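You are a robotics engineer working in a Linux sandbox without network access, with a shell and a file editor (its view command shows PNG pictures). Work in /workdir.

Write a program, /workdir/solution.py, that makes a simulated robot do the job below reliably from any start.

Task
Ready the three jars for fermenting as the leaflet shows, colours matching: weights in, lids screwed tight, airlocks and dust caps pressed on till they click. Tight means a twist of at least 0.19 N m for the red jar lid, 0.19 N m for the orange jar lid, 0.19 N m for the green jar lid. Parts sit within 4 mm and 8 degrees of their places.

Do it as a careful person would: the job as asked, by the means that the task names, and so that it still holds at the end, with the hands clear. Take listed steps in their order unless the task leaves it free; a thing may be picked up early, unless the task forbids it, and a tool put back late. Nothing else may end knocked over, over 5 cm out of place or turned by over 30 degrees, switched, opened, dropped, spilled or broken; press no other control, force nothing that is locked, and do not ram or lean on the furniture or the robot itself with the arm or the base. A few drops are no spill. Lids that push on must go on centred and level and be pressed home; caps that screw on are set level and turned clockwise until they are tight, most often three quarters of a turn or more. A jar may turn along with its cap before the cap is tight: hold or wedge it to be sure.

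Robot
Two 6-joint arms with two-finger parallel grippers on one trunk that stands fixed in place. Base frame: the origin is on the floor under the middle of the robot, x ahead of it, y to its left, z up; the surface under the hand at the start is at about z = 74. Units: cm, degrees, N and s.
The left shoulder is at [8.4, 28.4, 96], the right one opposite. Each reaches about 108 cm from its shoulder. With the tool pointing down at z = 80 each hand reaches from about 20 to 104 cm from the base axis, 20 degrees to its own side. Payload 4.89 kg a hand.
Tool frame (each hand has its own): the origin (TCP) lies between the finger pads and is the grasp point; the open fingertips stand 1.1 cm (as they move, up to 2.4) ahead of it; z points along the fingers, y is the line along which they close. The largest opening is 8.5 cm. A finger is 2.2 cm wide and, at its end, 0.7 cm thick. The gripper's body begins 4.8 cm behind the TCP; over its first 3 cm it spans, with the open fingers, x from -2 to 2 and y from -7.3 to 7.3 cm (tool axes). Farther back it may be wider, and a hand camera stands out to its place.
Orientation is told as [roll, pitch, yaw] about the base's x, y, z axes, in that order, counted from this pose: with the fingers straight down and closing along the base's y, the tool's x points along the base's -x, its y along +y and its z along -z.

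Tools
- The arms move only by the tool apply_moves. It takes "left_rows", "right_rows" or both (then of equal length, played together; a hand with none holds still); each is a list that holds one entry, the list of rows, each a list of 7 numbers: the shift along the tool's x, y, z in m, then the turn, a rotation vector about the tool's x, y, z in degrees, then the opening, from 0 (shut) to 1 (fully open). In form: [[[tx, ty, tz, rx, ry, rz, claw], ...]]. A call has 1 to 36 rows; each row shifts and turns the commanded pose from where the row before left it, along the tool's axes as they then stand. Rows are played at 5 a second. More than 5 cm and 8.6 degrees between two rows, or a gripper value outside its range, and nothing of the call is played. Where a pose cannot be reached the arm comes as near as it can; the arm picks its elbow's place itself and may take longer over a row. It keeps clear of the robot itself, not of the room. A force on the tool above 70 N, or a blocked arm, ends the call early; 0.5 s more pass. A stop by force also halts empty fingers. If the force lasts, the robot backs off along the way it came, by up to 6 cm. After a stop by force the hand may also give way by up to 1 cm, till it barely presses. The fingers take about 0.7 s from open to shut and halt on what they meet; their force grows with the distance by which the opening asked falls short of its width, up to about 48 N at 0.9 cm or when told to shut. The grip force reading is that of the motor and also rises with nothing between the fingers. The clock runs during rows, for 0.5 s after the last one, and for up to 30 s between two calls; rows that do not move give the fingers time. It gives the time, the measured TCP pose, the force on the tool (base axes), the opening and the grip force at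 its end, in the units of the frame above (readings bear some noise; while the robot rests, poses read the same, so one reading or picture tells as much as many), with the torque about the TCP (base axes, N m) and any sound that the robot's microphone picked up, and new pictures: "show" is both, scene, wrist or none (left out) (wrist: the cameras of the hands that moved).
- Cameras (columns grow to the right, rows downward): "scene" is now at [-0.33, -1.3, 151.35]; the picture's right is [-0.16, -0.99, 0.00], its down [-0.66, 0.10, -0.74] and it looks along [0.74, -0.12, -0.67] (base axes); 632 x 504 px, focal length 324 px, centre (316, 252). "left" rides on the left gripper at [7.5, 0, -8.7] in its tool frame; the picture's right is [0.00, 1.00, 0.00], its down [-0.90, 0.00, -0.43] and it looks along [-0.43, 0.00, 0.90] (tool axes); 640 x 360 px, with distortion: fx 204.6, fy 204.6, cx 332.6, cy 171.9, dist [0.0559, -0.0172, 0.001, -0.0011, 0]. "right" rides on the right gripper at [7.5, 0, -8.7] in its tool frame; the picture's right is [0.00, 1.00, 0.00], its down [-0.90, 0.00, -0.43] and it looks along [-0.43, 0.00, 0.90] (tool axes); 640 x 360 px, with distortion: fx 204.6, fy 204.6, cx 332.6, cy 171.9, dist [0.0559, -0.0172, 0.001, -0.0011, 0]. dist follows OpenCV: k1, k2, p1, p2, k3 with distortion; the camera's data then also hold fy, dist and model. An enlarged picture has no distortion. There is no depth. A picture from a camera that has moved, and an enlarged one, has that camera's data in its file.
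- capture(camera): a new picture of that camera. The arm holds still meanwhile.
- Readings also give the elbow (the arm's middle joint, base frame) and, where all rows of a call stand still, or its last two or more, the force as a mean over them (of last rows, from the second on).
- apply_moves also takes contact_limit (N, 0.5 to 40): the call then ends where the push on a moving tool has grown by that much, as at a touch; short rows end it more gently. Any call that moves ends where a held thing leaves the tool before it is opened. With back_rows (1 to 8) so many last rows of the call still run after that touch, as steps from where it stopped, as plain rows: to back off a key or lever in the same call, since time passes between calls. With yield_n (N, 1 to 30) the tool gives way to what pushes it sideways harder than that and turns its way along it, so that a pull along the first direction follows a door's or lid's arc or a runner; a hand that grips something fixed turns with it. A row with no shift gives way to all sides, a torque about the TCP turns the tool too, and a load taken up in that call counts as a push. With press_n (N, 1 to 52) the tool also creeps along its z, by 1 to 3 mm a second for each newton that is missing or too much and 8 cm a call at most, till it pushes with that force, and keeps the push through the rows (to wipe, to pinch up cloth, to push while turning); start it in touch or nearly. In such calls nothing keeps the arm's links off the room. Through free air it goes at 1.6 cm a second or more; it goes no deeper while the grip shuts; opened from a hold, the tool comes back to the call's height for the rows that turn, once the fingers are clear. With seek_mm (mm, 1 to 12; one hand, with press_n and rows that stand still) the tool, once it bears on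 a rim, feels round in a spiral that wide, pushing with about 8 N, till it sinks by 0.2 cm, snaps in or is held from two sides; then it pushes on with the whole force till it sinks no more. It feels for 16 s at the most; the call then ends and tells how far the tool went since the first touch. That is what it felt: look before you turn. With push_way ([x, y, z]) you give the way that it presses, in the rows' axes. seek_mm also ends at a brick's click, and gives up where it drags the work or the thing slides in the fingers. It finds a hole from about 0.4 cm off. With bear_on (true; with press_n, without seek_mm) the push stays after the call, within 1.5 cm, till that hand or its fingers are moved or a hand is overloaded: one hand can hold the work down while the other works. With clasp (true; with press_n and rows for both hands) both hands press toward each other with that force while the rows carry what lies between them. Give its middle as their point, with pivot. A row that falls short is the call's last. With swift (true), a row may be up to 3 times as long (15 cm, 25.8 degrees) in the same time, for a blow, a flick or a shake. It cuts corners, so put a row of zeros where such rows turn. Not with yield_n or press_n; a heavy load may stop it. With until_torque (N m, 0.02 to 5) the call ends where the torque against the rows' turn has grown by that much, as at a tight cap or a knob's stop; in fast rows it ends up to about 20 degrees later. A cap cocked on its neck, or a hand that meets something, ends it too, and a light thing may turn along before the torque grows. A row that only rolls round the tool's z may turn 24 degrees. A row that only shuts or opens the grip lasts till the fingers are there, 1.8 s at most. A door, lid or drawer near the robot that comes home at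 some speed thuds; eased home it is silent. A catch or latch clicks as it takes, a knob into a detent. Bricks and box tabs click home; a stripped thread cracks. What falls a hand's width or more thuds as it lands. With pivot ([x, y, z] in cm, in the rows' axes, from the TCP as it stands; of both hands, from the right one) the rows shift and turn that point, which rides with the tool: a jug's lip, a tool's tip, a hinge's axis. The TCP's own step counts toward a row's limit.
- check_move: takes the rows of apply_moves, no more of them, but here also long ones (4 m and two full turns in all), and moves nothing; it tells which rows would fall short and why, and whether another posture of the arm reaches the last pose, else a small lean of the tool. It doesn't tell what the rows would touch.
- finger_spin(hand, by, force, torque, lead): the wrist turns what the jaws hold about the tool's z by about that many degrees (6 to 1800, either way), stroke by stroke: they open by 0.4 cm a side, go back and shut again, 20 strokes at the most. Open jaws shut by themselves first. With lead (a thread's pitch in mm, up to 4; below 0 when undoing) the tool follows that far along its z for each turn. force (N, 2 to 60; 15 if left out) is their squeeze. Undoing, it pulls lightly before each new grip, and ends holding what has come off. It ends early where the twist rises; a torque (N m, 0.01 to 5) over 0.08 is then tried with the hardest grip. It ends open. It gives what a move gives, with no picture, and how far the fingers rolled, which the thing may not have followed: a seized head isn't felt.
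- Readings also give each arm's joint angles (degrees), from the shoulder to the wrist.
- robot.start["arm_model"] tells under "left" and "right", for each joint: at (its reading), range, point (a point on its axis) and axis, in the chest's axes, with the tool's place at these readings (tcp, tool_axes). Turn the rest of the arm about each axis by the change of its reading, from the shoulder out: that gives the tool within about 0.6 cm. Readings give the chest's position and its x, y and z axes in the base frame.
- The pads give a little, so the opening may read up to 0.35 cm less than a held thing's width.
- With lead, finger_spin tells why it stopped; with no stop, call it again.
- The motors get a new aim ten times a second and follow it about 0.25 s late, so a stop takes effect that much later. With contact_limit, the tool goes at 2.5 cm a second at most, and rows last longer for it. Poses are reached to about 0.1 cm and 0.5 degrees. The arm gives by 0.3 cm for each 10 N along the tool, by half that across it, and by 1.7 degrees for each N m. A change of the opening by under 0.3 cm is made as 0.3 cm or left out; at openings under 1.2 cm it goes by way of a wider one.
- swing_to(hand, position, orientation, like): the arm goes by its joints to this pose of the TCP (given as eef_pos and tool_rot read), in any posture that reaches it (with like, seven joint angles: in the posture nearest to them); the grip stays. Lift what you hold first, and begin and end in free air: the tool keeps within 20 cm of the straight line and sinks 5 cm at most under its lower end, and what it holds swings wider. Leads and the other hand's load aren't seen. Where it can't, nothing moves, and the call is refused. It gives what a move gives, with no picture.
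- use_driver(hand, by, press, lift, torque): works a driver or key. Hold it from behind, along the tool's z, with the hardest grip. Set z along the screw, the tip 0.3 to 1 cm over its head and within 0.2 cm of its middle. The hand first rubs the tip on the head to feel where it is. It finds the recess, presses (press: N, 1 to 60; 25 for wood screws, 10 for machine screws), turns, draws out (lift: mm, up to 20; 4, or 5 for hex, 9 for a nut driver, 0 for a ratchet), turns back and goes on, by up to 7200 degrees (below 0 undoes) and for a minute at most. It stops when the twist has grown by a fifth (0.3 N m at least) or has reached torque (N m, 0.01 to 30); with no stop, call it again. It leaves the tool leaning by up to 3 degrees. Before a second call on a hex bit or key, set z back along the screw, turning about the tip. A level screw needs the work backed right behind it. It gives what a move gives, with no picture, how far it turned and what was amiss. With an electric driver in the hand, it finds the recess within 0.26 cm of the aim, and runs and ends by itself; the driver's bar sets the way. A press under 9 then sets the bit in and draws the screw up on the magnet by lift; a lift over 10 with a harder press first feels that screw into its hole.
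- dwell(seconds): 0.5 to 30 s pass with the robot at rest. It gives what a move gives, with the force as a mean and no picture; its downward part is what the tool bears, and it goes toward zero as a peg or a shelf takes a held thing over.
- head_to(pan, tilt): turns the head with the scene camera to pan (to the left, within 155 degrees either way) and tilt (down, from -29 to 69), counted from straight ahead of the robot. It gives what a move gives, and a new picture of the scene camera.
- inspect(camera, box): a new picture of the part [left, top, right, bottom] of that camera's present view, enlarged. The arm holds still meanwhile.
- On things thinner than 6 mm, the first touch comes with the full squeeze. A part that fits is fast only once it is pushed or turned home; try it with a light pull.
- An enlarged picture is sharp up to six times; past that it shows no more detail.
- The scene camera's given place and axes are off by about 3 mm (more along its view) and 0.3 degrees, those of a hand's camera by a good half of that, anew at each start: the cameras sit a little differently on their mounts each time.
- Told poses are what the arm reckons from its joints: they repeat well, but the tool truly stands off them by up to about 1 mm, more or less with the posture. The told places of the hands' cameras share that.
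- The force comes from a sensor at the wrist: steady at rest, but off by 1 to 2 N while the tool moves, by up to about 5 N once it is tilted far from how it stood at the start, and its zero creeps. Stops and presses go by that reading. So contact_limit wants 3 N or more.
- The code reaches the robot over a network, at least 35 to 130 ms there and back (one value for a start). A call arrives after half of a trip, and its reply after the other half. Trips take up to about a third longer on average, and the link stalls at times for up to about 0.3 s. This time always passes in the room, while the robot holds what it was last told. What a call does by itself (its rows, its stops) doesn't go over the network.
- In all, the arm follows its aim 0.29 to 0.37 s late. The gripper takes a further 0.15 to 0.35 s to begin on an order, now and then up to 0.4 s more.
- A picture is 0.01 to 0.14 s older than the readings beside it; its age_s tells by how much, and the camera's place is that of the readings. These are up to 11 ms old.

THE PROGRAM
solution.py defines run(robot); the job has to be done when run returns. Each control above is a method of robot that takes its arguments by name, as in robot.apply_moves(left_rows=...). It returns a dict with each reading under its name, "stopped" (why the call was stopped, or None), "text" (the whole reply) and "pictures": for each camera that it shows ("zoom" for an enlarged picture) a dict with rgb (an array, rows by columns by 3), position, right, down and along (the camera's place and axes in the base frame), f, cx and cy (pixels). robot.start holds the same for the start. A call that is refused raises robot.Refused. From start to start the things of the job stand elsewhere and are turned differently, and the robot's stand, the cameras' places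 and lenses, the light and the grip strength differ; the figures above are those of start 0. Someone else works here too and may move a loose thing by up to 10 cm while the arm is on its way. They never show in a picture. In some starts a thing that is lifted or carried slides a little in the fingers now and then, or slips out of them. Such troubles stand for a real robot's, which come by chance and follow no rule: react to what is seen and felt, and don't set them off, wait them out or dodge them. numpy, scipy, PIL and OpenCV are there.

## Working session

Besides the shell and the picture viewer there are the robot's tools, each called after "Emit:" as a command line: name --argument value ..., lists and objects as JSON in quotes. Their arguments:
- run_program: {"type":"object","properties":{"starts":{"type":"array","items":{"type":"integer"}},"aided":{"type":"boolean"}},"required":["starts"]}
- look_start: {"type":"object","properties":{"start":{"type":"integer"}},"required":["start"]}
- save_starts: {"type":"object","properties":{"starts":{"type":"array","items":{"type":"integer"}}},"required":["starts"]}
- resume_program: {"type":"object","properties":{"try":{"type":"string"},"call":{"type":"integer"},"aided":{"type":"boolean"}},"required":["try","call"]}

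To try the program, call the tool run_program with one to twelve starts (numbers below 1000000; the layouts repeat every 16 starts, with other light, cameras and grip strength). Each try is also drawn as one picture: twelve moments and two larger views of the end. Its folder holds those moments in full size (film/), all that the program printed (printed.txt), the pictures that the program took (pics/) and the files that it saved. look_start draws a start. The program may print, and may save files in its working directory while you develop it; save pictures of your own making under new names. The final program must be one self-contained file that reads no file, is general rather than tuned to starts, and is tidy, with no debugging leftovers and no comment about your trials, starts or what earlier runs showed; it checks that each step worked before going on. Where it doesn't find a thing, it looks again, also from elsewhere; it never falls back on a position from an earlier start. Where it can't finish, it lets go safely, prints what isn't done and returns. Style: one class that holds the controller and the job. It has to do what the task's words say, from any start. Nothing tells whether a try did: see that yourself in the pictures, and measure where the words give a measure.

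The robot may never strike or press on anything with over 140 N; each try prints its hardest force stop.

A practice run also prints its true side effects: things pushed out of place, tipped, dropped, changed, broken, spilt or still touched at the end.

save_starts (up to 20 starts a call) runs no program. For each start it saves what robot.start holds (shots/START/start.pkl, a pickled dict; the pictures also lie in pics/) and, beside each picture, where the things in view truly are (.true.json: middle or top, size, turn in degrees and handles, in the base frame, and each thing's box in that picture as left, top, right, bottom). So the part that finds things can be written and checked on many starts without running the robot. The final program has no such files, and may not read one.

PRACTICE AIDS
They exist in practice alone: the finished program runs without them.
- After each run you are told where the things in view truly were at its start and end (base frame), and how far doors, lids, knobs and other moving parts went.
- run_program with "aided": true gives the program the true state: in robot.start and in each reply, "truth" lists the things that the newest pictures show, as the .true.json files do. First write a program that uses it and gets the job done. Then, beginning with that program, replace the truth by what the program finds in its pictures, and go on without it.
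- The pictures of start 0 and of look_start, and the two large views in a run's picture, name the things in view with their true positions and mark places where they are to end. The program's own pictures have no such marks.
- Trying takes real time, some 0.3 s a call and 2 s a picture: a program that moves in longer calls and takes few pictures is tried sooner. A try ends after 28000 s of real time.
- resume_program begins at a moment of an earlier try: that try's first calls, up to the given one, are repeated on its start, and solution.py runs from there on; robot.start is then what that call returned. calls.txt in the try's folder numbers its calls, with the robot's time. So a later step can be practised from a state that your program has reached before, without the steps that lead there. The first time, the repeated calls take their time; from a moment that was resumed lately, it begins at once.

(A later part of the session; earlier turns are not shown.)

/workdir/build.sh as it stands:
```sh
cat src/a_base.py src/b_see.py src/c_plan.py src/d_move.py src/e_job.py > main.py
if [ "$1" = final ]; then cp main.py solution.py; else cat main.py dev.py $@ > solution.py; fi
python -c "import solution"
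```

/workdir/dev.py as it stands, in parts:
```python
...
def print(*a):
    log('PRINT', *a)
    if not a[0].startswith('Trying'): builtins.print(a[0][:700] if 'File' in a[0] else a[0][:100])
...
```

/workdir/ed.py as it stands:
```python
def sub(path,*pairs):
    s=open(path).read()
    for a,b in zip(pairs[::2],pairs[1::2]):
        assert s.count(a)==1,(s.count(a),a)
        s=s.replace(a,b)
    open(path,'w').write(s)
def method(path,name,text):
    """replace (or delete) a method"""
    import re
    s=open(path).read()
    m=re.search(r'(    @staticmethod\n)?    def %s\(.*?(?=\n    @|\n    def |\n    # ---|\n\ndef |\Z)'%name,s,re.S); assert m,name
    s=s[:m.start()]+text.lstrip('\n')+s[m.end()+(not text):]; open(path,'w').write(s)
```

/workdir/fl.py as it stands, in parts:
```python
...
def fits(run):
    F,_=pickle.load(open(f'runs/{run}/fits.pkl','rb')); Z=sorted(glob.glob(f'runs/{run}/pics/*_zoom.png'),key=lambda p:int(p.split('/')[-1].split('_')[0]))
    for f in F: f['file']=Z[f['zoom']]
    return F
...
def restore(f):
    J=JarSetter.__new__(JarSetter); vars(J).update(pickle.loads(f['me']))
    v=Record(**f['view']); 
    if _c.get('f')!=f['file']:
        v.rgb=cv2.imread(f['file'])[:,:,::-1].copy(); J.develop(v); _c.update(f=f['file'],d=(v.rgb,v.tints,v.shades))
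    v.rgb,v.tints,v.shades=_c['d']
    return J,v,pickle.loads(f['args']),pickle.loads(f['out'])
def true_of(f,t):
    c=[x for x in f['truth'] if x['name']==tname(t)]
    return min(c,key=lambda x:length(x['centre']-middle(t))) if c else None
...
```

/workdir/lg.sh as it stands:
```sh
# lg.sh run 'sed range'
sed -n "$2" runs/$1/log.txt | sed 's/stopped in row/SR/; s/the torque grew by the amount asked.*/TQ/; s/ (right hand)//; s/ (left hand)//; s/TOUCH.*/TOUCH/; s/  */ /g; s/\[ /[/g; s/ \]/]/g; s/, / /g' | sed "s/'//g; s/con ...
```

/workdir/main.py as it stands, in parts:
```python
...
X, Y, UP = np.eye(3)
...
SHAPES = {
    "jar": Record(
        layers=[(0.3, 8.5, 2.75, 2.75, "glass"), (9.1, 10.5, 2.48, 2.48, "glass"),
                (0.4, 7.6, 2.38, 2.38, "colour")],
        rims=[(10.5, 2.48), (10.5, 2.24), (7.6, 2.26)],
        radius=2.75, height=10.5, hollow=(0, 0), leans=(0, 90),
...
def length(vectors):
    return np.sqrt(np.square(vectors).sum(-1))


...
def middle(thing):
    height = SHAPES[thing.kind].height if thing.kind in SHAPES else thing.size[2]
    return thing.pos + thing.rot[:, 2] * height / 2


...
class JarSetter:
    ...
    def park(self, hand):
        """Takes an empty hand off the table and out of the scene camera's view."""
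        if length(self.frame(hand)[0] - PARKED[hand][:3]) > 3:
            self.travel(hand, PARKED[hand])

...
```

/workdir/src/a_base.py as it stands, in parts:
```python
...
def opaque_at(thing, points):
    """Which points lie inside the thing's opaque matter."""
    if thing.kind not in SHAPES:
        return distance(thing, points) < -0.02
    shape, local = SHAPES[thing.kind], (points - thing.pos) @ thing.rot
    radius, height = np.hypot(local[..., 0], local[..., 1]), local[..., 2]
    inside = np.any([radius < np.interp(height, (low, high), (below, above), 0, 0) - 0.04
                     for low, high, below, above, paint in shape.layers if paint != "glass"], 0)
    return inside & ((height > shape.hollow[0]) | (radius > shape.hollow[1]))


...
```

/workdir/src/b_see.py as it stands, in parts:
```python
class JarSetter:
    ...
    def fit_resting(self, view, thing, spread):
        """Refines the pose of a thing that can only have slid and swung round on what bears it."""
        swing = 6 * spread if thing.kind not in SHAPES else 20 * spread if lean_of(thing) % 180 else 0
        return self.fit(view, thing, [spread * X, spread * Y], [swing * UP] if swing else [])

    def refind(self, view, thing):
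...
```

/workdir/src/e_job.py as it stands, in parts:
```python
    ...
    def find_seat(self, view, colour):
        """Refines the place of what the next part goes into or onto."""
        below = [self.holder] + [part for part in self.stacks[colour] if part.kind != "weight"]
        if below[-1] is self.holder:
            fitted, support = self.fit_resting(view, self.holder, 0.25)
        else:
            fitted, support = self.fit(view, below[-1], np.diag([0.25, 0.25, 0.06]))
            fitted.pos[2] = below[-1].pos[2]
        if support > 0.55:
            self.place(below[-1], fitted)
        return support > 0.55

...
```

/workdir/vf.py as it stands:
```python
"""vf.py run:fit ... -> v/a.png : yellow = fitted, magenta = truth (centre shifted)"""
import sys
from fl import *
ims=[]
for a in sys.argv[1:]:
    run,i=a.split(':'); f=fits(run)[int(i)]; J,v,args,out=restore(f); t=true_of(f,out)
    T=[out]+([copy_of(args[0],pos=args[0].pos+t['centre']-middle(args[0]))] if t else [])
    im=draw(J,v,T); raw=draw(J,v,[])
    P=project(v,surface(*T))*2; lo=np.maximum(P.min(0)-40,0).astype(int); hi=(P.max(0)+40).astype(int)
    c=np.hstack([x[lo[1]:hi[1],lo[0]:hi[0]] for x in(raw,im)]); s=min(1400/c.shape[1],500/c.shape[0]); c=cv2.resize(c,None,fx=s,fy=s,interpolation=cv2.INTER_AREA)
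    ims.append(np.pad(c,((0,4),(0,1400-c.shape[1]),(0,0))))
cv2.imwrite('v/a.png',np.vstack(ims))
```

View /workdir/v/a.png

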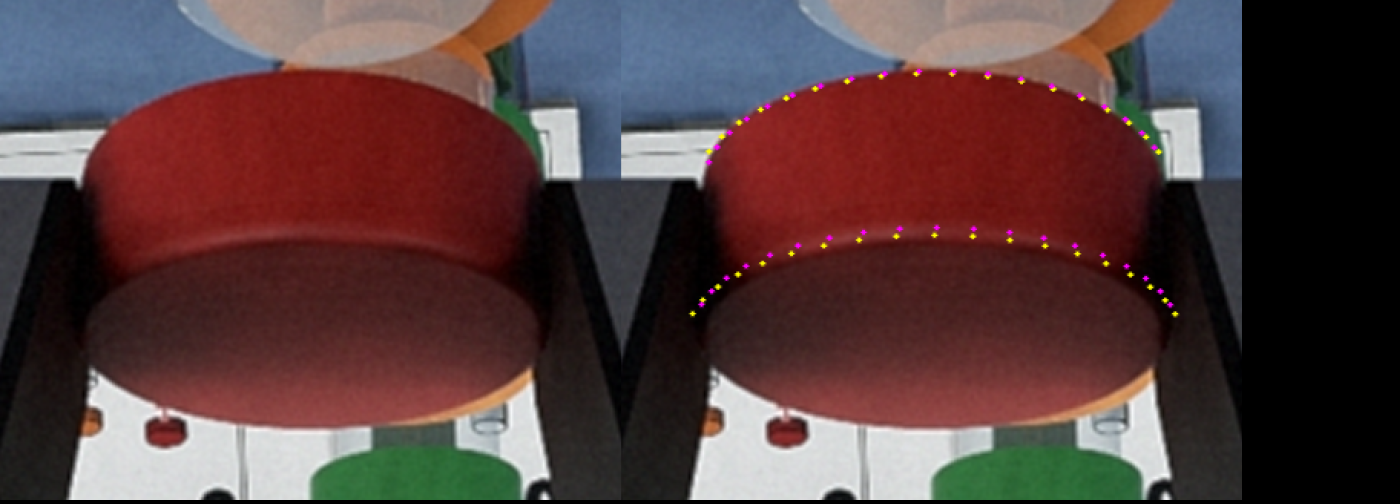

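```bash
cd /workdir && cat t8.py; cat > bench.py <<'E'
"""bench.py kind [python statements to alter SHAPES]: replay logged fits, error stats"""
import sys,os
from fl import *
from collections import defaultdict
def cases(kind,pat='014_*'):
    for r in sorted(glob.glob('runs/'+pat)):
        run=r.split('/')[1]; last=None; seen=defaultdict(int)
        for i,f in enumerate(fits(run)):
            th=pickle.loads(f['args'])[0]
            key=(f['zoom'],f['by'],th.name)
            if th.kind!=kind or key==last: continue
            last=key; t=true_of(f,th); seen[f['by']]+=1
            if t and length(middle(th)-t['centre'])<.8 and seen[f['by']]<12: yield run,i,f,t
def evaluate(C,show=0):
    S=defaultdict(list)
    for run,i,f,t,(J,v,args,out) in C:
        fit,q=J.fit(v,*args); e=middle(fit)-t['centre']; ray=middle(fit)-v.eye; ray[2]=0; ray/=length(ray)
        S[f['by']].append((e@ray,e@np.cross(UP,ray),e[2],q))
        if show and (length(e)>show or q<.68): print(f'  {run}:{i}',f['by'],args[0].name,e,round(q,2))
    for k,a in S.items():
        a=np.array(a); print(f'   {k:12} n{len(a)} mean',a.mean(0).round(3),'sd',a.std(0).round(3),'max',np.abs(a[:,:3]).max(0),'minq %.2f'%a[:,3].min())
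if __name__=='__main__':
    kind=sys.argv[1]; C=[]
    for c in cases(kind):
        J,v,a,o=restore(c[2]); v.rgb=None; C.append((*c,(J,v,a,o)))
    S=SHAPES[kind]
    for st in sys.argv[2:] or ['']:
        print(st); show=0; exec(st); evaluate(C,show)
E
timeout 550 python bench.py cap '' 'S.rims[1]=(1.4,1.88)' 'S.rims[1]=(1.4,1.85)' 'S.rims[1]=(1.4,1.91)'
```

```text
"""tune rims: python t8.py run:dx ..."""
import sys
from fl import *
def prof(v,P,T,M,grid):
    px=project(v,P); al=project(v,P+.01*T)-px; n=al[:,::-1]*(1,-1)/(length(al)[:,None]+1e-9)
    sl=100*np.stack([((project(v,P+.01*m)-px)*n).sum(-1) for m in M],-1)
    off=np.arange(-60,61)/2; pr=np.float32(px[:,None]+off[:,None]*n[:,None])
    p=cv2.remap(v.shades,pr,None,cv2.INTER_CUBIC,borderMode=cv2.BORDER_REPLICATE)
    c=length(np.gradient(gaussian_filter1d(p,1.5,axis=1),.5,axis=1)); e=(c==maximum_filter1d(c,7,axis=1))*c**2/(c**2+9)
    e=gaussian_filter1d(e,2.5,axis=1)*6.2
    col=np.clip(np.rint(2*(grid@sl.T)+60).astype(int),0,120); return e[np.arange(len(P)),col].sum(1),len(P)
g=np.arange(-.3,.301,.02); grid=np.array([(a,b) for a in g for b in g]); acc={}
for arg in sys.argv[1:]:
  run,dx=arg.split(':'); seen=set()
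  for f in fits(run):
    o=pickle.loads(f['out'])
    if f['q']<.6 or o.kind not in SHAPES or (f['zoom'],o.name) in seen: continue
    seen.add((f['zoom'],o.name)); J,v,(t,sh,tu,pv),o=restore(f); pos,rot=J.frame(v.camera); v.eye=v.eye+float(dx)*rot[:,0]
    x=true_of(f,o)
    if x is None or length(x['centre']-middle(o))>1: continue
    if f['by']!='check_load' and o.kind!='airlock': t.pos=np.append(x['centre'][:2],t.pos[2])
    else: t=copy_of(t if f['by']=='check_load' else o); t.pos=t.pos+x['centre']-middle(t)
    t,q=J.fit(v,t,.025*np.eye(3))
    for h,r in SHAPES[t.kind].rims:
        P,T=circle(h,r,60); S=(P-h*UP)/r@t.rot.T; P=t.pos+P@t.rot.T; T=T@t.rot.T; s=J.in_sight(v,t,P)
        if s.sum()>5:
            m,n=prof(v,P[s],T[s],[t.rot[:,2],S[s]],grid); a=acc.setdefault((t.kind,'rim',h,r),[0,0]); a[0]+=m; a[1]+=n
    e=(v.eye-t.pos)@t.rot
    for lo,hi,b,ab,_ in SHAPES[t.kind].layers:
        lev=b+(ab-b)*(e[2]-lo)/(hi-lo)
        if abs(lev)<length(e[:2]):
            half=np.degrees(np.arccos(lev/length(e[:2])))
            for sp in turn(UP,heading(e)+np.array([-half,half]))@X:
                P,T=line(b*sp+lo*UP,ab*sp+hi*UP,10); P=t.pos+P@t.rot.T; T=T@t.rot.T; s=J.in_sight(v,t,P)
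                if s.sum()>3:
                    m,n=prof(v,P[s],T[s],[0*UP,t.rot@sp],grid); a=acc.setdefault((t.kind,'side',lo,b),[0,0]); a[0]+=m; a[1]+=n
for k,(m,n) in sorted(acc.items()): print(k,n,'now %.2f best %.2f'%(m[len(m)//2]/n,m.max()/n),grid[m.argmax()])

   refind       n92 mean [-0.04 -0.01 -0.    0.92] sd [0.05 0.04 0.   0.02] max [0.18 0.1  0.  ] minq 0.84
   check_load   n62 mean [-0.04 -0.01 -0.    0.78] sd [0.12 0.04 0.1  0.06] max [0.53 0.09 0.38] minq 0.58
   find_seated  n30 mean [-0.04  0.   -0.02  0.87] sd [0.04 0.04 0.04 0.03] max [0.12 0.09 0.1 ] minq 0.80
   search       n1 mean [0.1  0.03 0.   0.73] sd [0. 0. 0. 0.] max [0.1  0.03 0.  ] minq 0.73
S.rims[1]=(1.4,1.88)
   refind       n92 mean [-0.02 -0.01 -0.    0.74] sd [0.06 0.04 0.   0.07] max [0.22 0.11 0.  ] minq 0.63
   check_load   n62 mean [-0.02 -0.01 -0.01  0.78] sd [0.1  0.04 0.09 0.08] max [0.49 0.09 0.41] minq 0.54
   find_seated  n30 mean [-0.06  0.01  0.03  0.79] sd [0.05 0.04 0.04 0.04] max [0.14 0.09 0.12] minq 0.73
   search       n1 mean [0.08 0.02 0.   0.74] sd [0. 0. 0. 0.] max [0.08 0.02 0.  ] minq 0.74
S.rims[1]=(1.4,1.85)
   refind       n92 mean [-0.   -0.01 -0.    0.76] sd [0.05 0.04 0.   0.05] max [0.17 0.1  0.  ] minq 0.58
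   check_load   n62 mean [-0.04 -0.01  0.05  0.82] sd [0.08 0.04 0.07 0.07] max [0.45 0.09 0.35] minq 0.54
   find_seated  n30 mean [-0.06  0.01  0.08  0.8 ] sd [0.04 0.04 0.05 0.05] max [0.14 0.09 0.19] minq 0.71
   search       n1 mean [0.09 0.01 0.   0.72] sd [0. 0. 0. 0.] max [0.08 0.01 0.  ] minq 0.72
S.rims[1]=(1.4,1.91)
   refind       n92 mean [-0.05 -0.01 -0.    0.89] sd [0.05 0.04 0.   0.03] max [0.21 0.11 0.  ] minq 0.80
   check_load   n62 mean [-0.01 -0.01 -0.05  0.76] sd [0.09 0.04 0.08 0.07] max [0.44 0.09 0.27] minq 0.51
   find_seated  n30 mean [-0.04  0.   -0.04  0.85] sd [0.04 0.04 0.04 0.03] max [0.13 0.09 0.13] minq 0.80
   search       n1 mean [0.08 0.02 0.   0.72] sd [0. 0. 0. 0.] max [0.08 0.02 0.  ] minq 0.72
```

```bash
cd /workdir && python - <<'E'
from ed import *
sub('src/a_base.py','''    return inside & ((height > shape.hollow[0]) | (radius > shape.hollow[1]))''','''    solid = (height > shape.hollow[0]) | (radius > shape.hollow[1])
    return inside & solid & (height < shape.height - 0.05)''')
E
./build.sh; (timeout 550 python bench.py cap 'show=.2' 'S.rims[1]=(1.37,1.9)' 'S.rims[1]=(1.38,1.91)'  'S.rims[1]=(1.39,1.89)'> /tmp/o1 &  timeout 550 python bench.py lid 'show=.2' >/tmp/o2; wait); cat /tmp/o1 /tmp/o2
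```

```text
show=.2
  014_start16:161 check_load red cap [-0.21 -0.06  0.03] 0.69
  014_start16:165 check_load red cap [-0.31 -0.05  0.22] 0.55
  014_start16:169 check_load red cap [-0.52  0.04  0.33] 0.48
  014_start23:172 check_load green cap [-0.03 -0.02  0.  ] 0.68
  014_start28:7 check_load orange cap [-0.44  0.03  0.31] 0.58
   refind       n92 mean [-0.04 -0.01 -0.    0.92] sd [0.05 0.04 0.   0.02] max [0.18 0.1  0.  ] minq 0.84
   check_load   n62 mean [-0.03 -0.01 -0.01  0.77] sd [0.1  0.04 0.08 0.07] max [0.52 0.09 0.33] minq 0.48
   find_seated  n30 mean [-0.04  0.   -0.02  0.87] sd [0.04 0.04 0.04 0.03] max [0.12 0.09 0.1 ] minq 0.80
   search       n1 mean [0.1  0.03 0.   0.73] sd [0. 0. 0. 0.] max [0.1  0.03 0.  ] minq 0.73
S.rims[1]=(1.37,1.9)
   refind       n92 mean [-0.04 -0.01 -0.    0.84] sd [0.05 0.04 0.   0.06] max [0.19 0.1  0.  ] minq 0.62
   check_load   n62 mean [-0.04 -0.01  0.01  0.76] sd [0.09 0.04 0.07 0.07] max [0.45 0.09 0.27] minq 0.49
   find_seated  n30 mean [-0.06  0.    0.03  0.84] sd [0.04 0.04 0.04 0.03] max [0.15 0.09 0.12] minq 0.78
   search       n1 mean [0.1  0.02 0.   0.74] sd [0. 0. 0. 0.] max [0.1  0.02 0.  ] minq 0.74
S.rims[1]=(1.38,1.91)
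   refind       n92 mean [-0.04 -0.01 -0.    0.89] sd [0.05 0.04 0.   0.03] max [0.2 0.1 0. ] minq 0.80
   check_load   n62 mean [-0.03 -0.01 -0.02  0.77] sd [0.09 0.04 0.08 0.07] max [0.45 0.09 0.27] minq 0.49
   find_seated  n30 mean [-0.04  0.   -0.01  0.85] sd [0.04 0.04 0.04 0.03] max [0.13 0.09 0.09] minq 0.79
   search       n1 mean [0.09 0.02 0.   0.72] sd [0. 0. 0. 0.] max [0.09 0.02 0.  ] minq 0.72
S.rims[1]=(1.39,1.89)
   refind       n92 mean [-0.04 -0.01 -0.    0.78] sd [0.06 0.04 0.   0.06] max [0.21 0.11 0.  ] minq 0.66
   check_load   n62 mean [-0.03 -0.01  0.    0.74] sd [0.1  0.04 0.08 0.08] max [0.51 0.09 0.41] minq 0.49
   find_seated  n30 mean [-0.06  0.01  0.03  0.81] sd [0.04 0.04 0.04 0.03] max [0.15 0.09 0.12] minq 0.75
   search       n1 mean [0.08 0.02 0.   0.74] sd [0. 0. 0. 0.] max [0.08 0.02 0.  ] minq 0.74
show=.2
  014_start25:65 refind red lid [ 0.   -0.02  0.05] 0.56
  014_start25:85 refind orange lid [ 0.02 -0.04  0.05] 0.57
  014_start26:253 check_load orange lid [-0.23 -0.   -0.02] 0.82
   refind       n69 mean [-0.01  0.    0.05  0.86] sd [0.05 0.04 0.   0.06] max [0.13 0.11 0.05] minq 0.56
   check_load   n34 mean [-0.05 -0.01  0.05  0.83] sd [0.05 0.03 0.04 0.02] max [0.23 0.07 0.13] minq 0.77
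   find_seated  n66 mean [-0.04  0.    0.04  0.87] sd [0.05 0.04 0.04 0.02] max [0.19 0.13 0.14] minq 0.82
   find_seat    n35 mean [-0.04  0.    0.01  0.81] sd [0.04 0.06 0.04 0.02] max [0.1  0.13 0.1 ] minq 0.78
```

```bash
cd /workdir && for k in jar weight airlock holder; do timeout 250 python bench.py $k 'show=.22'; done
```

```text
show=.22
  014_start16:15 refind green jar [0.07 0.06 0.05] 0.67
  014_start19:13 refind orange jar [0.24 0.01 0.05] 0.93
  014_start19:20 refind red jar [0.24 0.07 0.05] 1.04
  014_start19:22 refind red jar [0.69 0.18 0.05] 0.57
  014_start25:22 refind red jar [ 0.01 -0.03  0.05] 0.63
  014_start26:15 check_load orange jar [ 0.01 -0.    0.14] 0.66
  014_start27:17 refind red jar [0.06 0.   0.05] 0.67
  014_start28:35 refind orange jar [-0.26  0.15  0.05] 0.68
   refind       n74 mean [-0.    0.    0.05  0.87] sd [0.12 0.04 0.   0.1 ] max [0.7  0.17 0.05] minq 0.57
   check_load   n37 mean [-0.01  0.01  0.01  0.88] sd [0.05 0.04 0.06 0.1 ] max [0.11 0.15 0.14] minq 0.66
   find_seated  n36 mean [-0.03 -0.    0.07  0.95] sd [0.04 0.05 0.05 0.07] max [0.1  0.1  0.18] minq 0.82
   find_seat    n69 mean [-0.01  0.    0.08  0.94] sd [0.04 0.04 0.03 0.06] max [0.12 0.12 0.13] minq 0.82
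   search       n1 mean [ 0.02 -0.01  0.05  0.87] sd [0. 0. 0. 0.] max [0.02 0.01 0.05] minq 0.87
show=.22
   refind       n104 mean [ 0.02 -0.01  0.    0.88] sd [0.05 0.04 0.   0.04] max [0.15 0.14 0.  ] minq 0.78
   check_load   n51 mean [-0.    0.    0.02  0.82] sd [0.05 0.03 0.05 0.05] max [0.12 0.07 0.15] minq 0.72
   find_seated  n35 mean [-0.01  0.01  0.04  0.88] sd [0.04 0.04 0.04 0.05] max [0.09 0.11 0.11] minq 0.77
   search       n3 mean [ 0.01 -0.01  0.    0.8 ] sd [0.07 0.04 0.   0.1 ] max [0.09 0.04 0.  ] minq 0.69
show=.22
  014_start19:111 search green airlock [-0.04  0.02  0.  ] 0.39
  014_start22:136 check_load green airlock [-0.05 -0.07  0.53] 0.32
  014_start23:112 check_load orange airlock [0.19 0.04 0.02] 0.66
  014_start23:175 find_seat green airlock [ 0.   -0.05 -0.01] 0.65
  014_start25:97 check_load red airlock [ 0.27 -0.02 -0.02] 0.82
  014_start25:115 check_load green airlock [ 0.18 -0.05  0.14] 0.79
   refind       n89 mean [-0.01 -0.    0.    0.8 ] sd [0.05 0.05 0.   0.04] max [0.13 0.12 0.  ] minq 0.70
   check_load   n50 mean [ 0.06 -0.01  0.    0.77] sd [0.08 0.05 0.09 0.08] max [0.27 0.12 0.53] minq 0.32
   find_seated  n41 mean [ 0.03 -0.   -0.04  0.8 ] sd [0.06 0.04 0.05 0.05] max [0.14 0.08 0.18] minq 0.73
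   find_seat    n34 mean [-0.01 -0.   -0.05  0.81] sd [0.05 0.05 0.03 0.05] max [0.14 0.11 0.11] minq 0.65
   search       n2 mean [ 0.01 -0.02  0.    0.57] sd [0.03 0.01 0.   0.18] max [0.04 0.04 0.  ] minq 0.39Traceback (most recent call last):
  File "/workdir/bench.py", line 26, in <module>
    S=SHAPES[kind]
      ~~~~~~^^^^^^
KeyError: 'holder'
```

```bash
cd /workdir
python vf.py 014_start25:65 014_start19:22 014_start22:136; grep -A3 "fit136 " runs/014_start22/log.txt | cut -c1-170; grep -A3 "fit7 " runs/014_start28/log.txt | cut -c1-170; grep -B6 -A6 "fit22 " runs/014_start19/log.txt | cut -c1-170
```

```text
  fit136 z70 check_load green airlock q0.32 d[-0.03 -0.01 -0.02] err [-0.05 -0.07  0.53] tilt 0.2/1 prior err [-0.03 -0.06  0.55] tilt 0.2/1
  fit137 z70 check_load green airlock q0.83 d[ 0.02  0.01 -0.6 ] err [-0.01 -0.05 -0.05] tilt 0.3/1 prior err [-0.03 -0.06  0.55] tilt 0.2/1
  fit138 z70 check_load green airlock q0.84 d[ 0.02  0.01 -0.6 ] err [-0.01 -0.05 -0.05] tilt 0.3/1 prior err [-0.03 -0.06  0.55] tilt 0.2/1
  fit139 z70 find_seat green lid q0.78 d[-0.03 -0.02  0.02] err [-0.05 -0.03  0.02] tilt 0.0/0 
  fit7 z8 check_load orange cap q0.58 d[-0.19 -0.02 -0.27] err [-0.44  0.03  0.31] tilt 0.3/4 prior err [-0.25  0.05  0.58] tilt 0.3/4
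  fit8 z8 check_load orange cap q0.86 d[ 0.1  -0.   -0.71] err [-0.15  0.05 -0.13] tilt 3.3/4 prior err [-0.25  0.05  0.58] tilt 0.3/4
  fit9 z8 check_load orange cap q0.86 d[ 0.11 -0.   -0.71] err [-0.15  0.05 -0.13] tilt 3.3/4 prior err [-0.25  0.05  0.58] tilt 0.3/4
  #20 t32.6 travel r n13 [ 76.79 -55.05  81.35  -0.1   18.6 ] F [0.3, 1.0, 0.6] M [-0.14, 0.06, -0.03] w 3.81 39.6  
TAKE red jar [105.64  12.49  79.25] left [104.99  12.49  82.15  -0.    45.  ] open 8.3 cost 10.4 direct True
  #41 t72.8 travel l n17 [104.99  12.53  87.6   -0.05  45.  ] F [1.6, 0.4, 1.3] M [-0.05, 0.28, 0.0] w 8.32 0.0  
  fit20 z14 refind red jar q1.04 d[0.2  0.08 0.  ] err [0.24 0.07 0.05] tilt 0.0/0 
  fit21 z14 refind red jar q1.05 d[-0.28  0.08  0.  ] err [0.25 0.07 0.05] tilt 0.0/0 
  #43 t73.9 glide l n1 [105.19  12.57  86.63  -0.16  45.1 ] F [2.1, 0.8, 1.9] M [-0.11, 0.41, -0.03] w 8.32 0.2  
  #44 t76.7 glide l n10 [105.19  12.56  82.16   0.34  45.  ] F [2.0, 1.1, 1.4] M [-0.14, 0.35, -0.05] w 8.32 0.1 {'contact_limit': 5} 
  fit22 z15 refind red jar q0.57 d[0.45 0.11 0.  ] err [0.69 0.18 0.05] tilt 0.0/0 
  fit23 z15 refind red jar q0.58 d[-0.04  0.1   0.  ] err [0.72 0.18 0.05] tilt 0.0/0 
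  #46 t78.0 glide l n2 [105.68  12.62  82.17  -0.16  45.  ] F [1.4, 0.8, 1.1] M [-0.11, 0.25, -0.05] w 8.32 0.0 {'contact_limit': 5} 
  #47 t80.7 grip l n2 [105.66  12.62  82.19  -0.13  45.1 ] F [2.3, 0.9, 1.1] M [-0.06, 0.2, -0.04] w 5.47 41.8  
  #48 t82.4 glide l n5 [105.63  12.64  87.66  -0.13  45.1 ] F [1.9, 0.8, -2.1] M [-0.1, 0.29, -0.04] w 5.47 41.7  
MOUNT red jar red
  #49 t85.4 travel l n11 [ 85.72 -10.69  87.37 -45.    45.1 ] F [0.7, 1.2, -2.4] M [-0.08, 0.13, -0.07] w 5.47 41.6  
```

View /workdir/v/a.png

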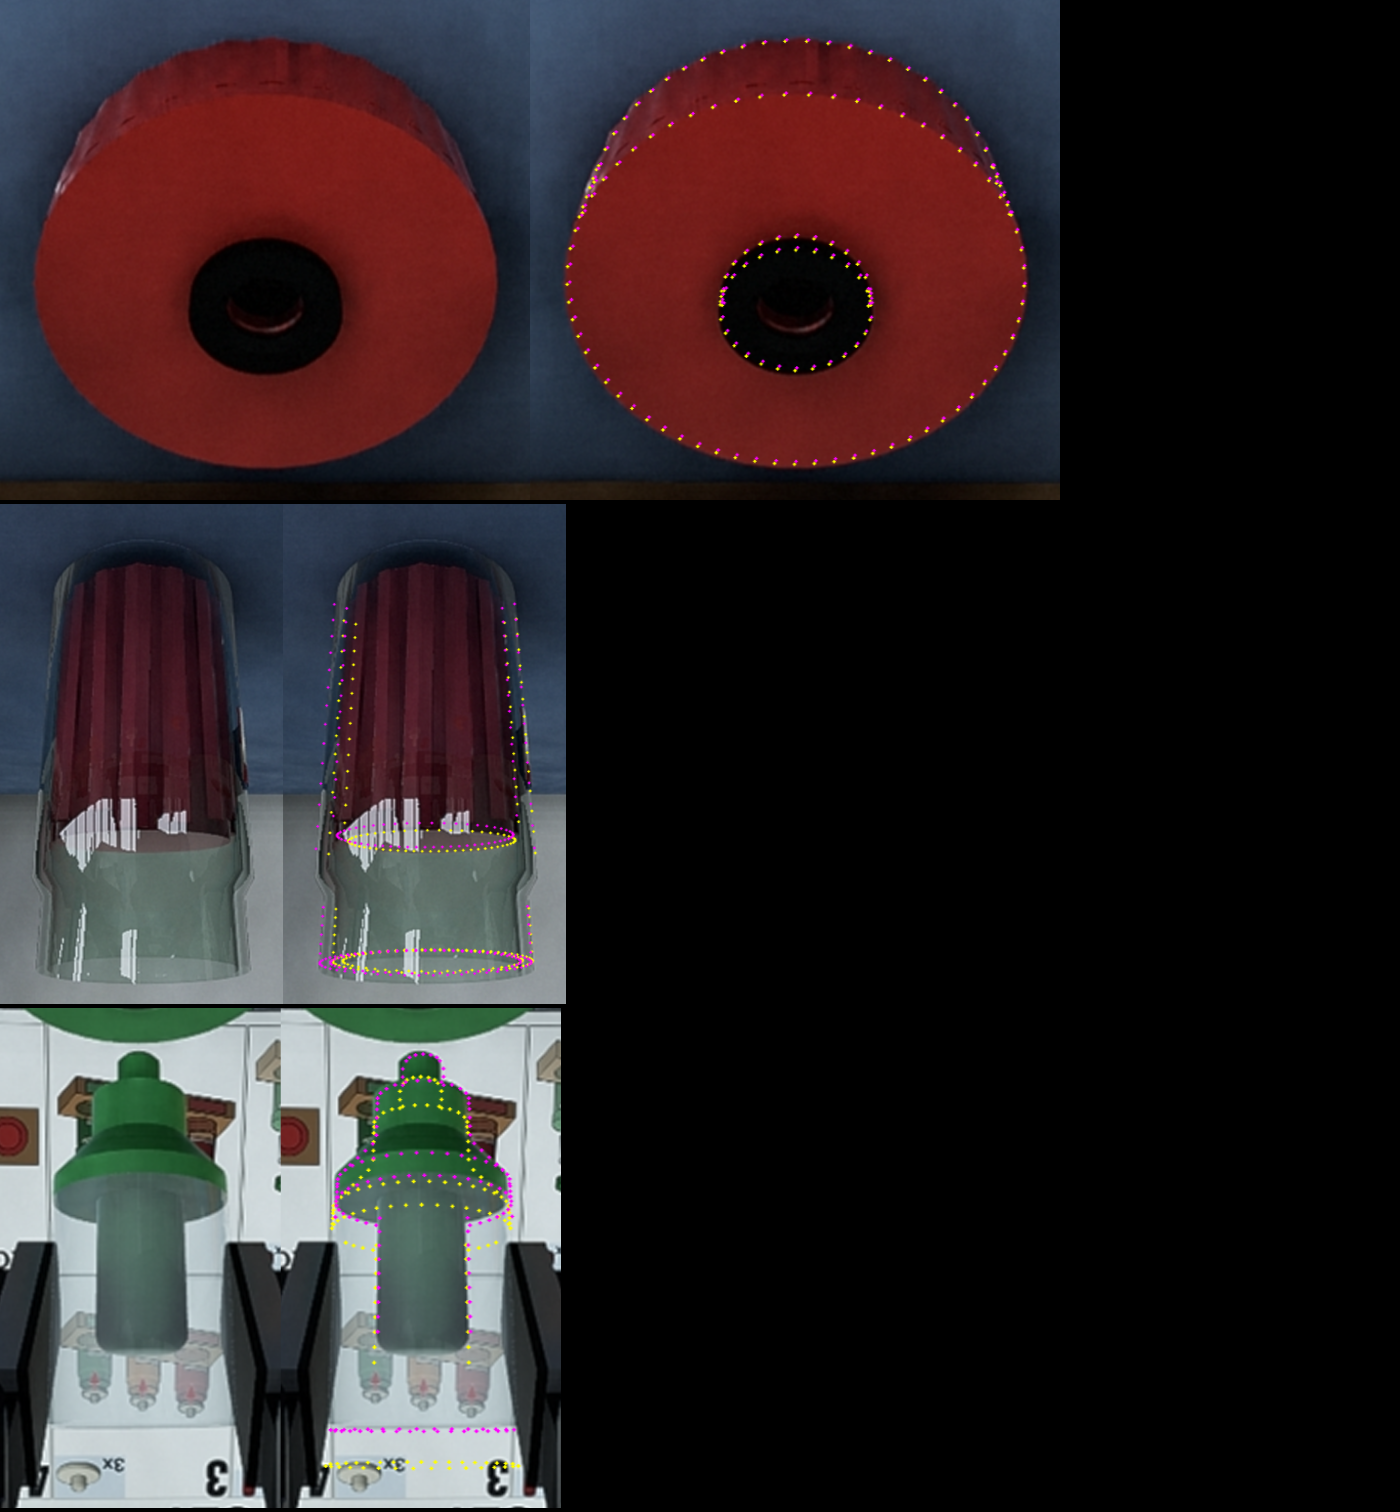

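```bash
cd /workdir && python - <<'E'
from fl import *
F=fits('014_start25')
for i in (65,85):
    f=F[i]; J,v,a,o=restore(f)
    print(v.focal,v.eye,J.camera_error,v.camera)
    for z in (0.03,.06,.12):
        r,q=J.fit(v,a[0],np.diag([.3,.3,z])); print(z,middle(r)-true_of(f,r)['centre'],q)
E
cat t6.py | head -30; python t6.py 014_start25 014_start16 014_start19 014_start20 014_start23 014_start26; timeout 400 python bench.py jar 'S.rims.append((.4,2.3))' 'S.rims[-1]=(.5,2.3);show=.22' 'S.rims[-1]=(.3,2.3)'
```

```text
518.5 [ 74.93 -56.49  85.25] {'scene': array([ 0.36, -0.13,  0.  ]), 'left': array([-0.04,  0.28,  0.  ]), 'right': array([ 0.19, -0.04, -0.14])} right
0.03 [-0.05 -0.02  0.14] 0.8726497
0.06 [-0.07 -0.02  0.18] 0.8853465
0.12 [-0.08 -0.02  0.19] 0.8853761
518.5 [ 72.64 -69.42  85.25] {'scene': array([ 0.36, -0.13,  0.  ]), 'left': array([-0.04,  0.28,  0.  ]), 'right': array([ 0.19, -0.04, -0.14])} right
0.03 [-0.03 -0.04  0.14] 0.8899555
0.06 [-0.05 -0.04  0.18] 0.89653647
0.12 [-0.06 -0.04  0.2 ] 0.903032
import sys
from fl import *
def true_cam(run):
  F=fits(run); out={}
  for h in SIDES:
    A=[];B=[];seen=set(); ce=None
    for f in F:
        if f['view']['camera']!=h or f['q']<.6 or f['by'] not in('refind','find_seat'): continue
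        t=pickle.loads(f['out'])
        if t.kind not in('lid','cap','weight','holder','jar') or (f['zoom'],t.name) in seen: continue
        seen.add((f['zoom'],t.name)); x=true_of(f,t)
        if x is None: continue
        e=(middle(t)-x['centre'])[:2]
        if length(e)>1: continue
        me=pickle.loads(f['me']); ce=me['camera_error'][h]; R=Rotation.from_euler('xyz',me['state'][h+'_tool_rot'],degrees=True).as_matrix()@DOWNWARD
        top=t.pos+UP*(t.size[2] if t.kind=='holder' else SHAPES[t.kind].height*(1 if t.kind=='jar' else .5))
        r=top-f['view']['eye']; Pj=(np.eye(3)-np.outer(r,UP)/r[2])[:2]
        A.append(np.hstack([Pj@R,Pj@np.cross(R.T,r).T*np.pi/180])); B.append(e)
    if len(A)<3: continue
    A=np.concatenate(A);B=np.concatenate(B)
    W=np.diag([.05/1]*3+[.05/.12]*3); s=np.linalg.lstsq(np.vstack([A,W]),np.r_[B,np.zeros(6)],rcond=None)[0]
    C=np.linalg.inv(A.T@A+W@W)*.05**2
    print(run,h,len(B)//2,'used',ce,'true',ce-s[:3],'rot',-s[3:],'sd',np.sqrt(np.diag(C))[:3],'res %.3f'%(B-A@s[:6]).std(),'before %.3f'%np.sqrt((B**2).mean()))
for r in sys.argv[1:]: true_cam(r)
014_start25 left 5 used [-0.04  0.28  0.  ] true [-0.12  0.27  0.07] rot [-0.03 -0.02 -0.01] sd [0.04 0.04 0.02] res 0.027 before 0.070
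014_start25 right 32 used [ 0.19 -0.04 -0.14] true [ 0.19 -0.01 -0.09] rot [-0.04  0.03  0.04] sd [0.03 0.03 0.02] res 0.035 before 0.052
014_start16 left 13 used [-0.01 -0.01 -0.17] true [-0.04  0.05 -0.18] rot [0.08 0.1  0.02] sd [0.04 0.03 0.02] res 0.038 before 0.055
014_start16 right 32 used [-0.07  0.03  0.31] true [-0.08 -0.04  0.34] rot [ 0.05 -0.   -0.03] sd [0.02 0.03 0.02] res 0.046 before 0.071
014_start19 left 6 used [ 0.03 -0.02 -0.27] true [ 0.14 -0.06 -0.28] rot [ 0.03 -0.1  -0.05] sd [0.04 0.04 0.02] res 0.026 before 0.126
014_start19 right 31 used [0.02 0.06 0.15] true [0.03 0.03 0.15] rot [-0.01 -0.04 -0.02] sd [0.03 0.03 0.03] res 0.035 before 0.038
014_start20 left 6 used [-0.   -0.04 -0.56] true [-0.07 -0.05 -0.49] rot [ 0.1  -0.04 -0.05] sd [0.04 0.04 0.03] res 0.032 before 0.062
014_start20 right 31 used [-0.08 -0.02  0.01] true [-0.11  0.01  0.05] rot [0.07 0.03 0.02] sd [0.03 0.03 0.02] res 0.041 before 0.046
014_start23 left 12 used [ 0.23 -0.1  -0.06] true [ 0.21 -0.1  -0.06] rot [-0.06  0.02 -0.05] sd [0.04 0.03 0.02] res 0.031 before 0.040
014_start23 right 31 used [ 0.15 -0.12 -0.43] true [ 0.1 -0.1 -0.4] rot [ 0.12  0.05 -0.11] sd [0.03 0.03 0.03] res 0.043 before 0.049
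014_start26 left 12 used [ 0.09 -0.08  0.33] true [ 0.08 -0.06  0.32] rot [-0.   -0.05 -0.02] sd [0.04 0.03 0.04] res 0.031 before 0.054
014_start26 right 43 used [-0.02  0.03  0.07] true [-0.01  0.08  0.07] rot [-0.01  0.01  0.04] sd [0.03 0.03 0.02] res 0.036 before 0.051
S.rims.append((.4,2.3))
   refind       n74 mean [-0.    0.    0.05  0.86] sd [0.1  0.04 0.   0.09] max [0.51 0.14 0.05] minq 0.55
   check_load   n37 mean [0.   0.01 0.01 0.86] sd [0.06 0.04 0.06 0.09] max [0.21 0.14 0.14] minq 0.66
   find_seated  n36 mean [-0.03 -0.    0.07  0.95] sd [0.04 0.05 0.05 0.07] max [0.1  0.1  0.18] minq 0.82
   find_seat    n69 mean [-0.01  0.    0.08  0.94] sd [0.04 0.04 0.03 0.06] max [0.12 0.12 0.13] minq 0.82
   search       n1 mean [ 0.12 -0.03  0.05  0.82] sd [0. 0. 0. 0.] max [0.12 0.03 0.05] minq 0.82
S.rims[-1]=(.5,2.3);show=.22
  014_start16:15 refind green jar [0.07 0.06 0.05] 0.65
  014_start19:13 refind orange jar [0.24 0.01 0.05] 0.93
  014_start19:20 refind red jar [0.23 0.06 0.05] 1.03
  014_start19:22 refind red jar [0.66 0.17 0.05] 0.54
  014_start25:22 refind red jar [ 0.02 -0.03  0.05] 0.68
  014_start26:15 check_load orange jar [ 0.01 -0.    0.14] 0.66
  014_start27:17 refind red jar [0.06 0.   0.05] 0.67
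  014_start28:35 refind orange jar [-0.26  0.15  0.05] 0.64
   refind       n74 mean [-0.    0.    0.05  0.86] sd [0.12 0.04 0.   0.09] max [0.67 0.16 0.05] minq 0.54
   check_load   n37 mean [0.   0.01 0.01 0.87] sd [0.06 0.04 0.06 0.1 ] max [0.12 0.15 0.14] minq 0.66
   find_seated  n36 mean [-0.03 -0.    0.07  0.95] sd [0.04 0.05 0.05 0.07] max [0.1  0.1  0.18] minq 0.82
   find_seat    n69 mean [-0.01  0.    0.08  0.94] sd [0.04 0.04 0.03 0.06] max [0.12 0.12 0.13] minq 0.82
   search       n1 mean [ 0.09 -0.02  0.05  0.86] sd [0. 0. 0. 0.] max [0.09 0.02 0.05] minq 0.86
S.rims[-1]=(.3,2.3)
   refind       n74 mean [-0.    0.    0.05  0.86] sd [0.11 0.04 0.   0.09] max [0.58 0.14 0.05] minq 0.54
   check_load   n37 mean [0.01 0.01 0.01 0.85] sd [0.08 0.04 0.06 0.09] max [0.3  0.14 0.14] minq 0.66
   find_seated  n36 mean [-0.03 -0.    0.07  0.95] sd [0.04 0.05 0.05 0.07] max [0.1  0.1  0.18] minq 0.82
   find_seat    n69 mean [-0.01  0.    0.08  0.94] sd [0.04 0.04 0.03 0.06] max [0.12 0.12 0.13] minq 0.82
   search       n1 mean [ 0.07 -0.02  0.05  0.79] sd [0. 0. 0. 0.] max [0.07 0.02 0.05] minq 0.79
```

```bash
cd /workdir && python - <<'E'
from ed import *
sub('src/b_see.py','''        return self.fit(view, thing, [spread * X, spread * Y], [swing * UP] if swing else [])
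''','''        fitted, support = self.fit(view, thing, np.diag([spread, spread, 0.06]), [swing * UP] if swing else [])
        fitted.pos[2] = thing.pos[2]
        return fitted, support
''')
sub('src/e_job.py','''        if below[-1] is self.holder:
            fitted, support = self.fit_resting(view, self.holder, 0.25)
        else:
            fitted, support = self.fit(view, below[-1], np.diag([0.25, 0.25, 0.06]))
            fitted.pos[2] = below[-1].pos[2]
''','''        fitted, support = self.fit_resting(view, below[-1], 0.25)
''')
sub('bench.py',"fit,q=J.fit(v,*args);","fit,q=J.fit_resting(v,args[0],.3) if f['by'] in('refind','search') else J.fit(v,*args);","S=SHAPES[kind]","S=SHAPES.get(kind)")
E
./build.sh; (timeout 400 python bench.py jar 'show=.2' 'S.rims.append((.4,2.3));show=.2' > /tmp/o1; timeout 200 python bench.py holder show=.2 >> /tmp/o1) & for k in lid cap weight airlock; do timeout 250 python bench.py $k | grep refind; done; wait; cat /tmp/o1
```

```text
   refind       n69 mean [-0.04  0.    0.05  0.88] sd [0.04 0.04 0.   0.02] max [0.13 0.11 0.05] minq 0.85
   refind       n92 mean [-0.04 -0.01 -0.    0.92] sd [0.05 0.04 0.   0.02] max [0.14 0.1  0.  ] minq 0.85
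   refind       n104 mean [ 0.01 -0.01  0.    0.89] sd [0.04 0.04 0.   0.04] max [0.1  0.14 0.  ] minq 0.80
   refind       n89 mean [-0.  -0.   0.   0.8] sd [0.05 0.05 0.   0.04] max [0.13 0.12 0.  ] minq 0.72
show=.2
  014_start26:15 check_load orange jar [ 0.01 -0.    0.14] 0.66
   refind       n74 mean [-0.02  0.    0.05  0.91] sd [0.05 0.04 0.   0.07] max [0.15 0.09 0.05] minq 0.77
   check_load   n37 mean [-0.01  0.01  0.01  0.88] sd [0.05 0.04 0.06 0.1 ] max [0.11 0.15 0.14] minq 0.66
   find_seated  n36 mean [-0.03 -0.    0.07  0.95] sd [0.04 0.05 0.05 0.07] max [0.1  0.1  0.18] minq 0.82
   find_seat    n69 mean [-0.01  0.    0.08  0.94] sd [0.04 0.04 0.03 0.06] max [0.12 0.12 0.13] minq 0.82
   search       n1 mean [-0.03 -0.01  0.05  0.89] sd [0. 0. 0. 0.] max [0.03 0.01 0.05] minq 0.89
S.rims.append((.4,2.3));show=.2
  014_start19:24 check_load red jar [ 0.19 -0.12  0.13] 0.9
  014_start26:15 check_load orange jar [ 0.01 -0.    0.14] 0.66
   refind       n74 mean [-0.02  0.    0.05  0.89] sd [0.06 0.04 0.   0.07] max [0.15 0.09 0.05] minq 0.77
   check_load   n37 mean [0.   0.01 0.01 0.86] sd [0.06 0.04 0.06 0.09] max [0.21 0.14 0.14] minq 0.66
   find_seated  n36 mean [-0.03 -0.    0.07  0.95] sd [0.04 0.05 0.05 0.07] max [0.1  0.1  0.18] minq 0.82
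   find_seat    n69 mean [-0.01  0.    0.08  0.94] sd [0.04 0.04 0.03 0.06] max [0.12 0.12 0.13] minq 0.82
   search       n1 mean [ 0.13 -0.02  0.05  0.83] sd [0. 0. 0. 0.] max [0.13 0.02 0.05] minq 0.83
show=.2
   refind       n18 mean [0.02 0.   0.   0.94] sd [0.05 0.05 0.   0.06] max [0.09 0.1  0.  ] minq 0.75
   find_seat    n37 mean [-0.   -0.    0.    0.89] sd [0.07 0.06 0.   0.06] max [0.15 0.13 0.  ] minq 0.76
```

```bash
cd /workdir; python t9.py 014_start27 && python - <<'E'
import cv2,glob,numpy as np
a=cv2.imread('v/a.png'); print(a.shape); H=a.shape[0]//3
Z=sorted(glob.glob('runs/014_start27/pics/*_zoom.png'),key=lambda p:int(p.split('/')[-1].split('_')[0]))
z=cv2.imread(Z[6]); print(z.shape)
W=a.shape[1]
c=np.hstack([a[i*H:(i+1)*H,int(W*.58):int(W*.58)+400] for i in range(3)])
z=cv2.resize(z,(1200,int(1200*z.shape[0]/z.shape[1])))
cv2.imwrite('v/b.png',np.vstack([c,z]))
E
./lg.sh 014_start27 '415,431p' 170
```

```text
014_start27 table [95.01 -4.28 71.  ] [128.93  72.55   3.  ] missing ['orange airlock'] rack [ 91.01 -24.74  74.  ] leaf [114.45   4.3   74.  ] bad {}
(1479, 1617, 3)
(358, 640, 3)
 fit158 z83 find_seated orange airlock q0.00 d[0. 0. 0.] err [-7.98 33.16 10.55] tilt 0.0/0 
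 #302 t616.0 travel r n17 [47.97 -57.95 108.07 -0.2 -0.1] F [0.4 -0.4 -1.1] M [0.07 0.04 0.02] w 8.53 0.0 
 #303 t619.8 travel l n16 [83.15 23.09 90.73 44.8 -29.8] F [0.8 -0.3 -0.7] M [0.0 0.13 -0.04] w 8.53 0.0 
 fit159 z84 search orange airlock q0.00 d[0. 0. 0.] err [-4.29 25.35 -2.5] tilt 90.0/0 
 fit160 z84 search orange airlock q0.56 d[-0.42 0.22 0.02] err [-4.72 25.57 -2.48] tilt 86.5/0 
 fit161 z84 search orange airlock q0.90 d[0.58 -0.81 0.] err [-4.03 24.19 -2.5] tilt 90.0/0 
 fit162 z84 search orange airlock q0.96 d[0.57 -0.93 -0.24] err [-4.03 24.07 -2.74] tilt 108.6/0 
 fit163 z84 search orange airlock q0.00 d[0. 0. 0.] err [-5.99 27.29 -2.5] tilt 90.0/0 
 fit164 z84 search orange airlock q0.00 d[0. 0. 0.] err [-5.99 27.29 -2.5] tilt 90.0/0 
ADVANCE airlock call 304
TAKE orange airlock [88.27 -8.01 75.6] right [89.07 -9.25 76.82 -57.36 -15.] open 6.0 cost 8.8 direct True
 #305 t624.2 travel l n16 [47.91 53.86 108.05 0.1 0.1] F [0.5 -0.3 -0.7] M [0.03 0.06 -0.01] w 8.53 0.0 
 #306 t630.1 travel r n26 [89. -9.2 80.99 -57.27 -15.] F [0.4 0.3 -0.2] M [-0.05 -0.01 0.06] w 6.0 0.1 
 fit165 z85 refind orange airlock q0.04 d[-0.04 0.06 0.] err [-4.07 24.25 -2.5] tilt 90.0/0 
 fit166 z85 refind orange airlock q0.05 d[-0.06 -0.16 0.] err [-6.34 24.55 -2.5] tilt 90.0/0 
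PRINT Trying again: the orange airlock is no longer where it was.
 #309 t636.5 travel r n26 [47.94 -58.01 107.92 -0.1 0.1] F [0.7 0.0 -0.5] M [0.03 0.08 0.01] w 6.0 0.1 
```

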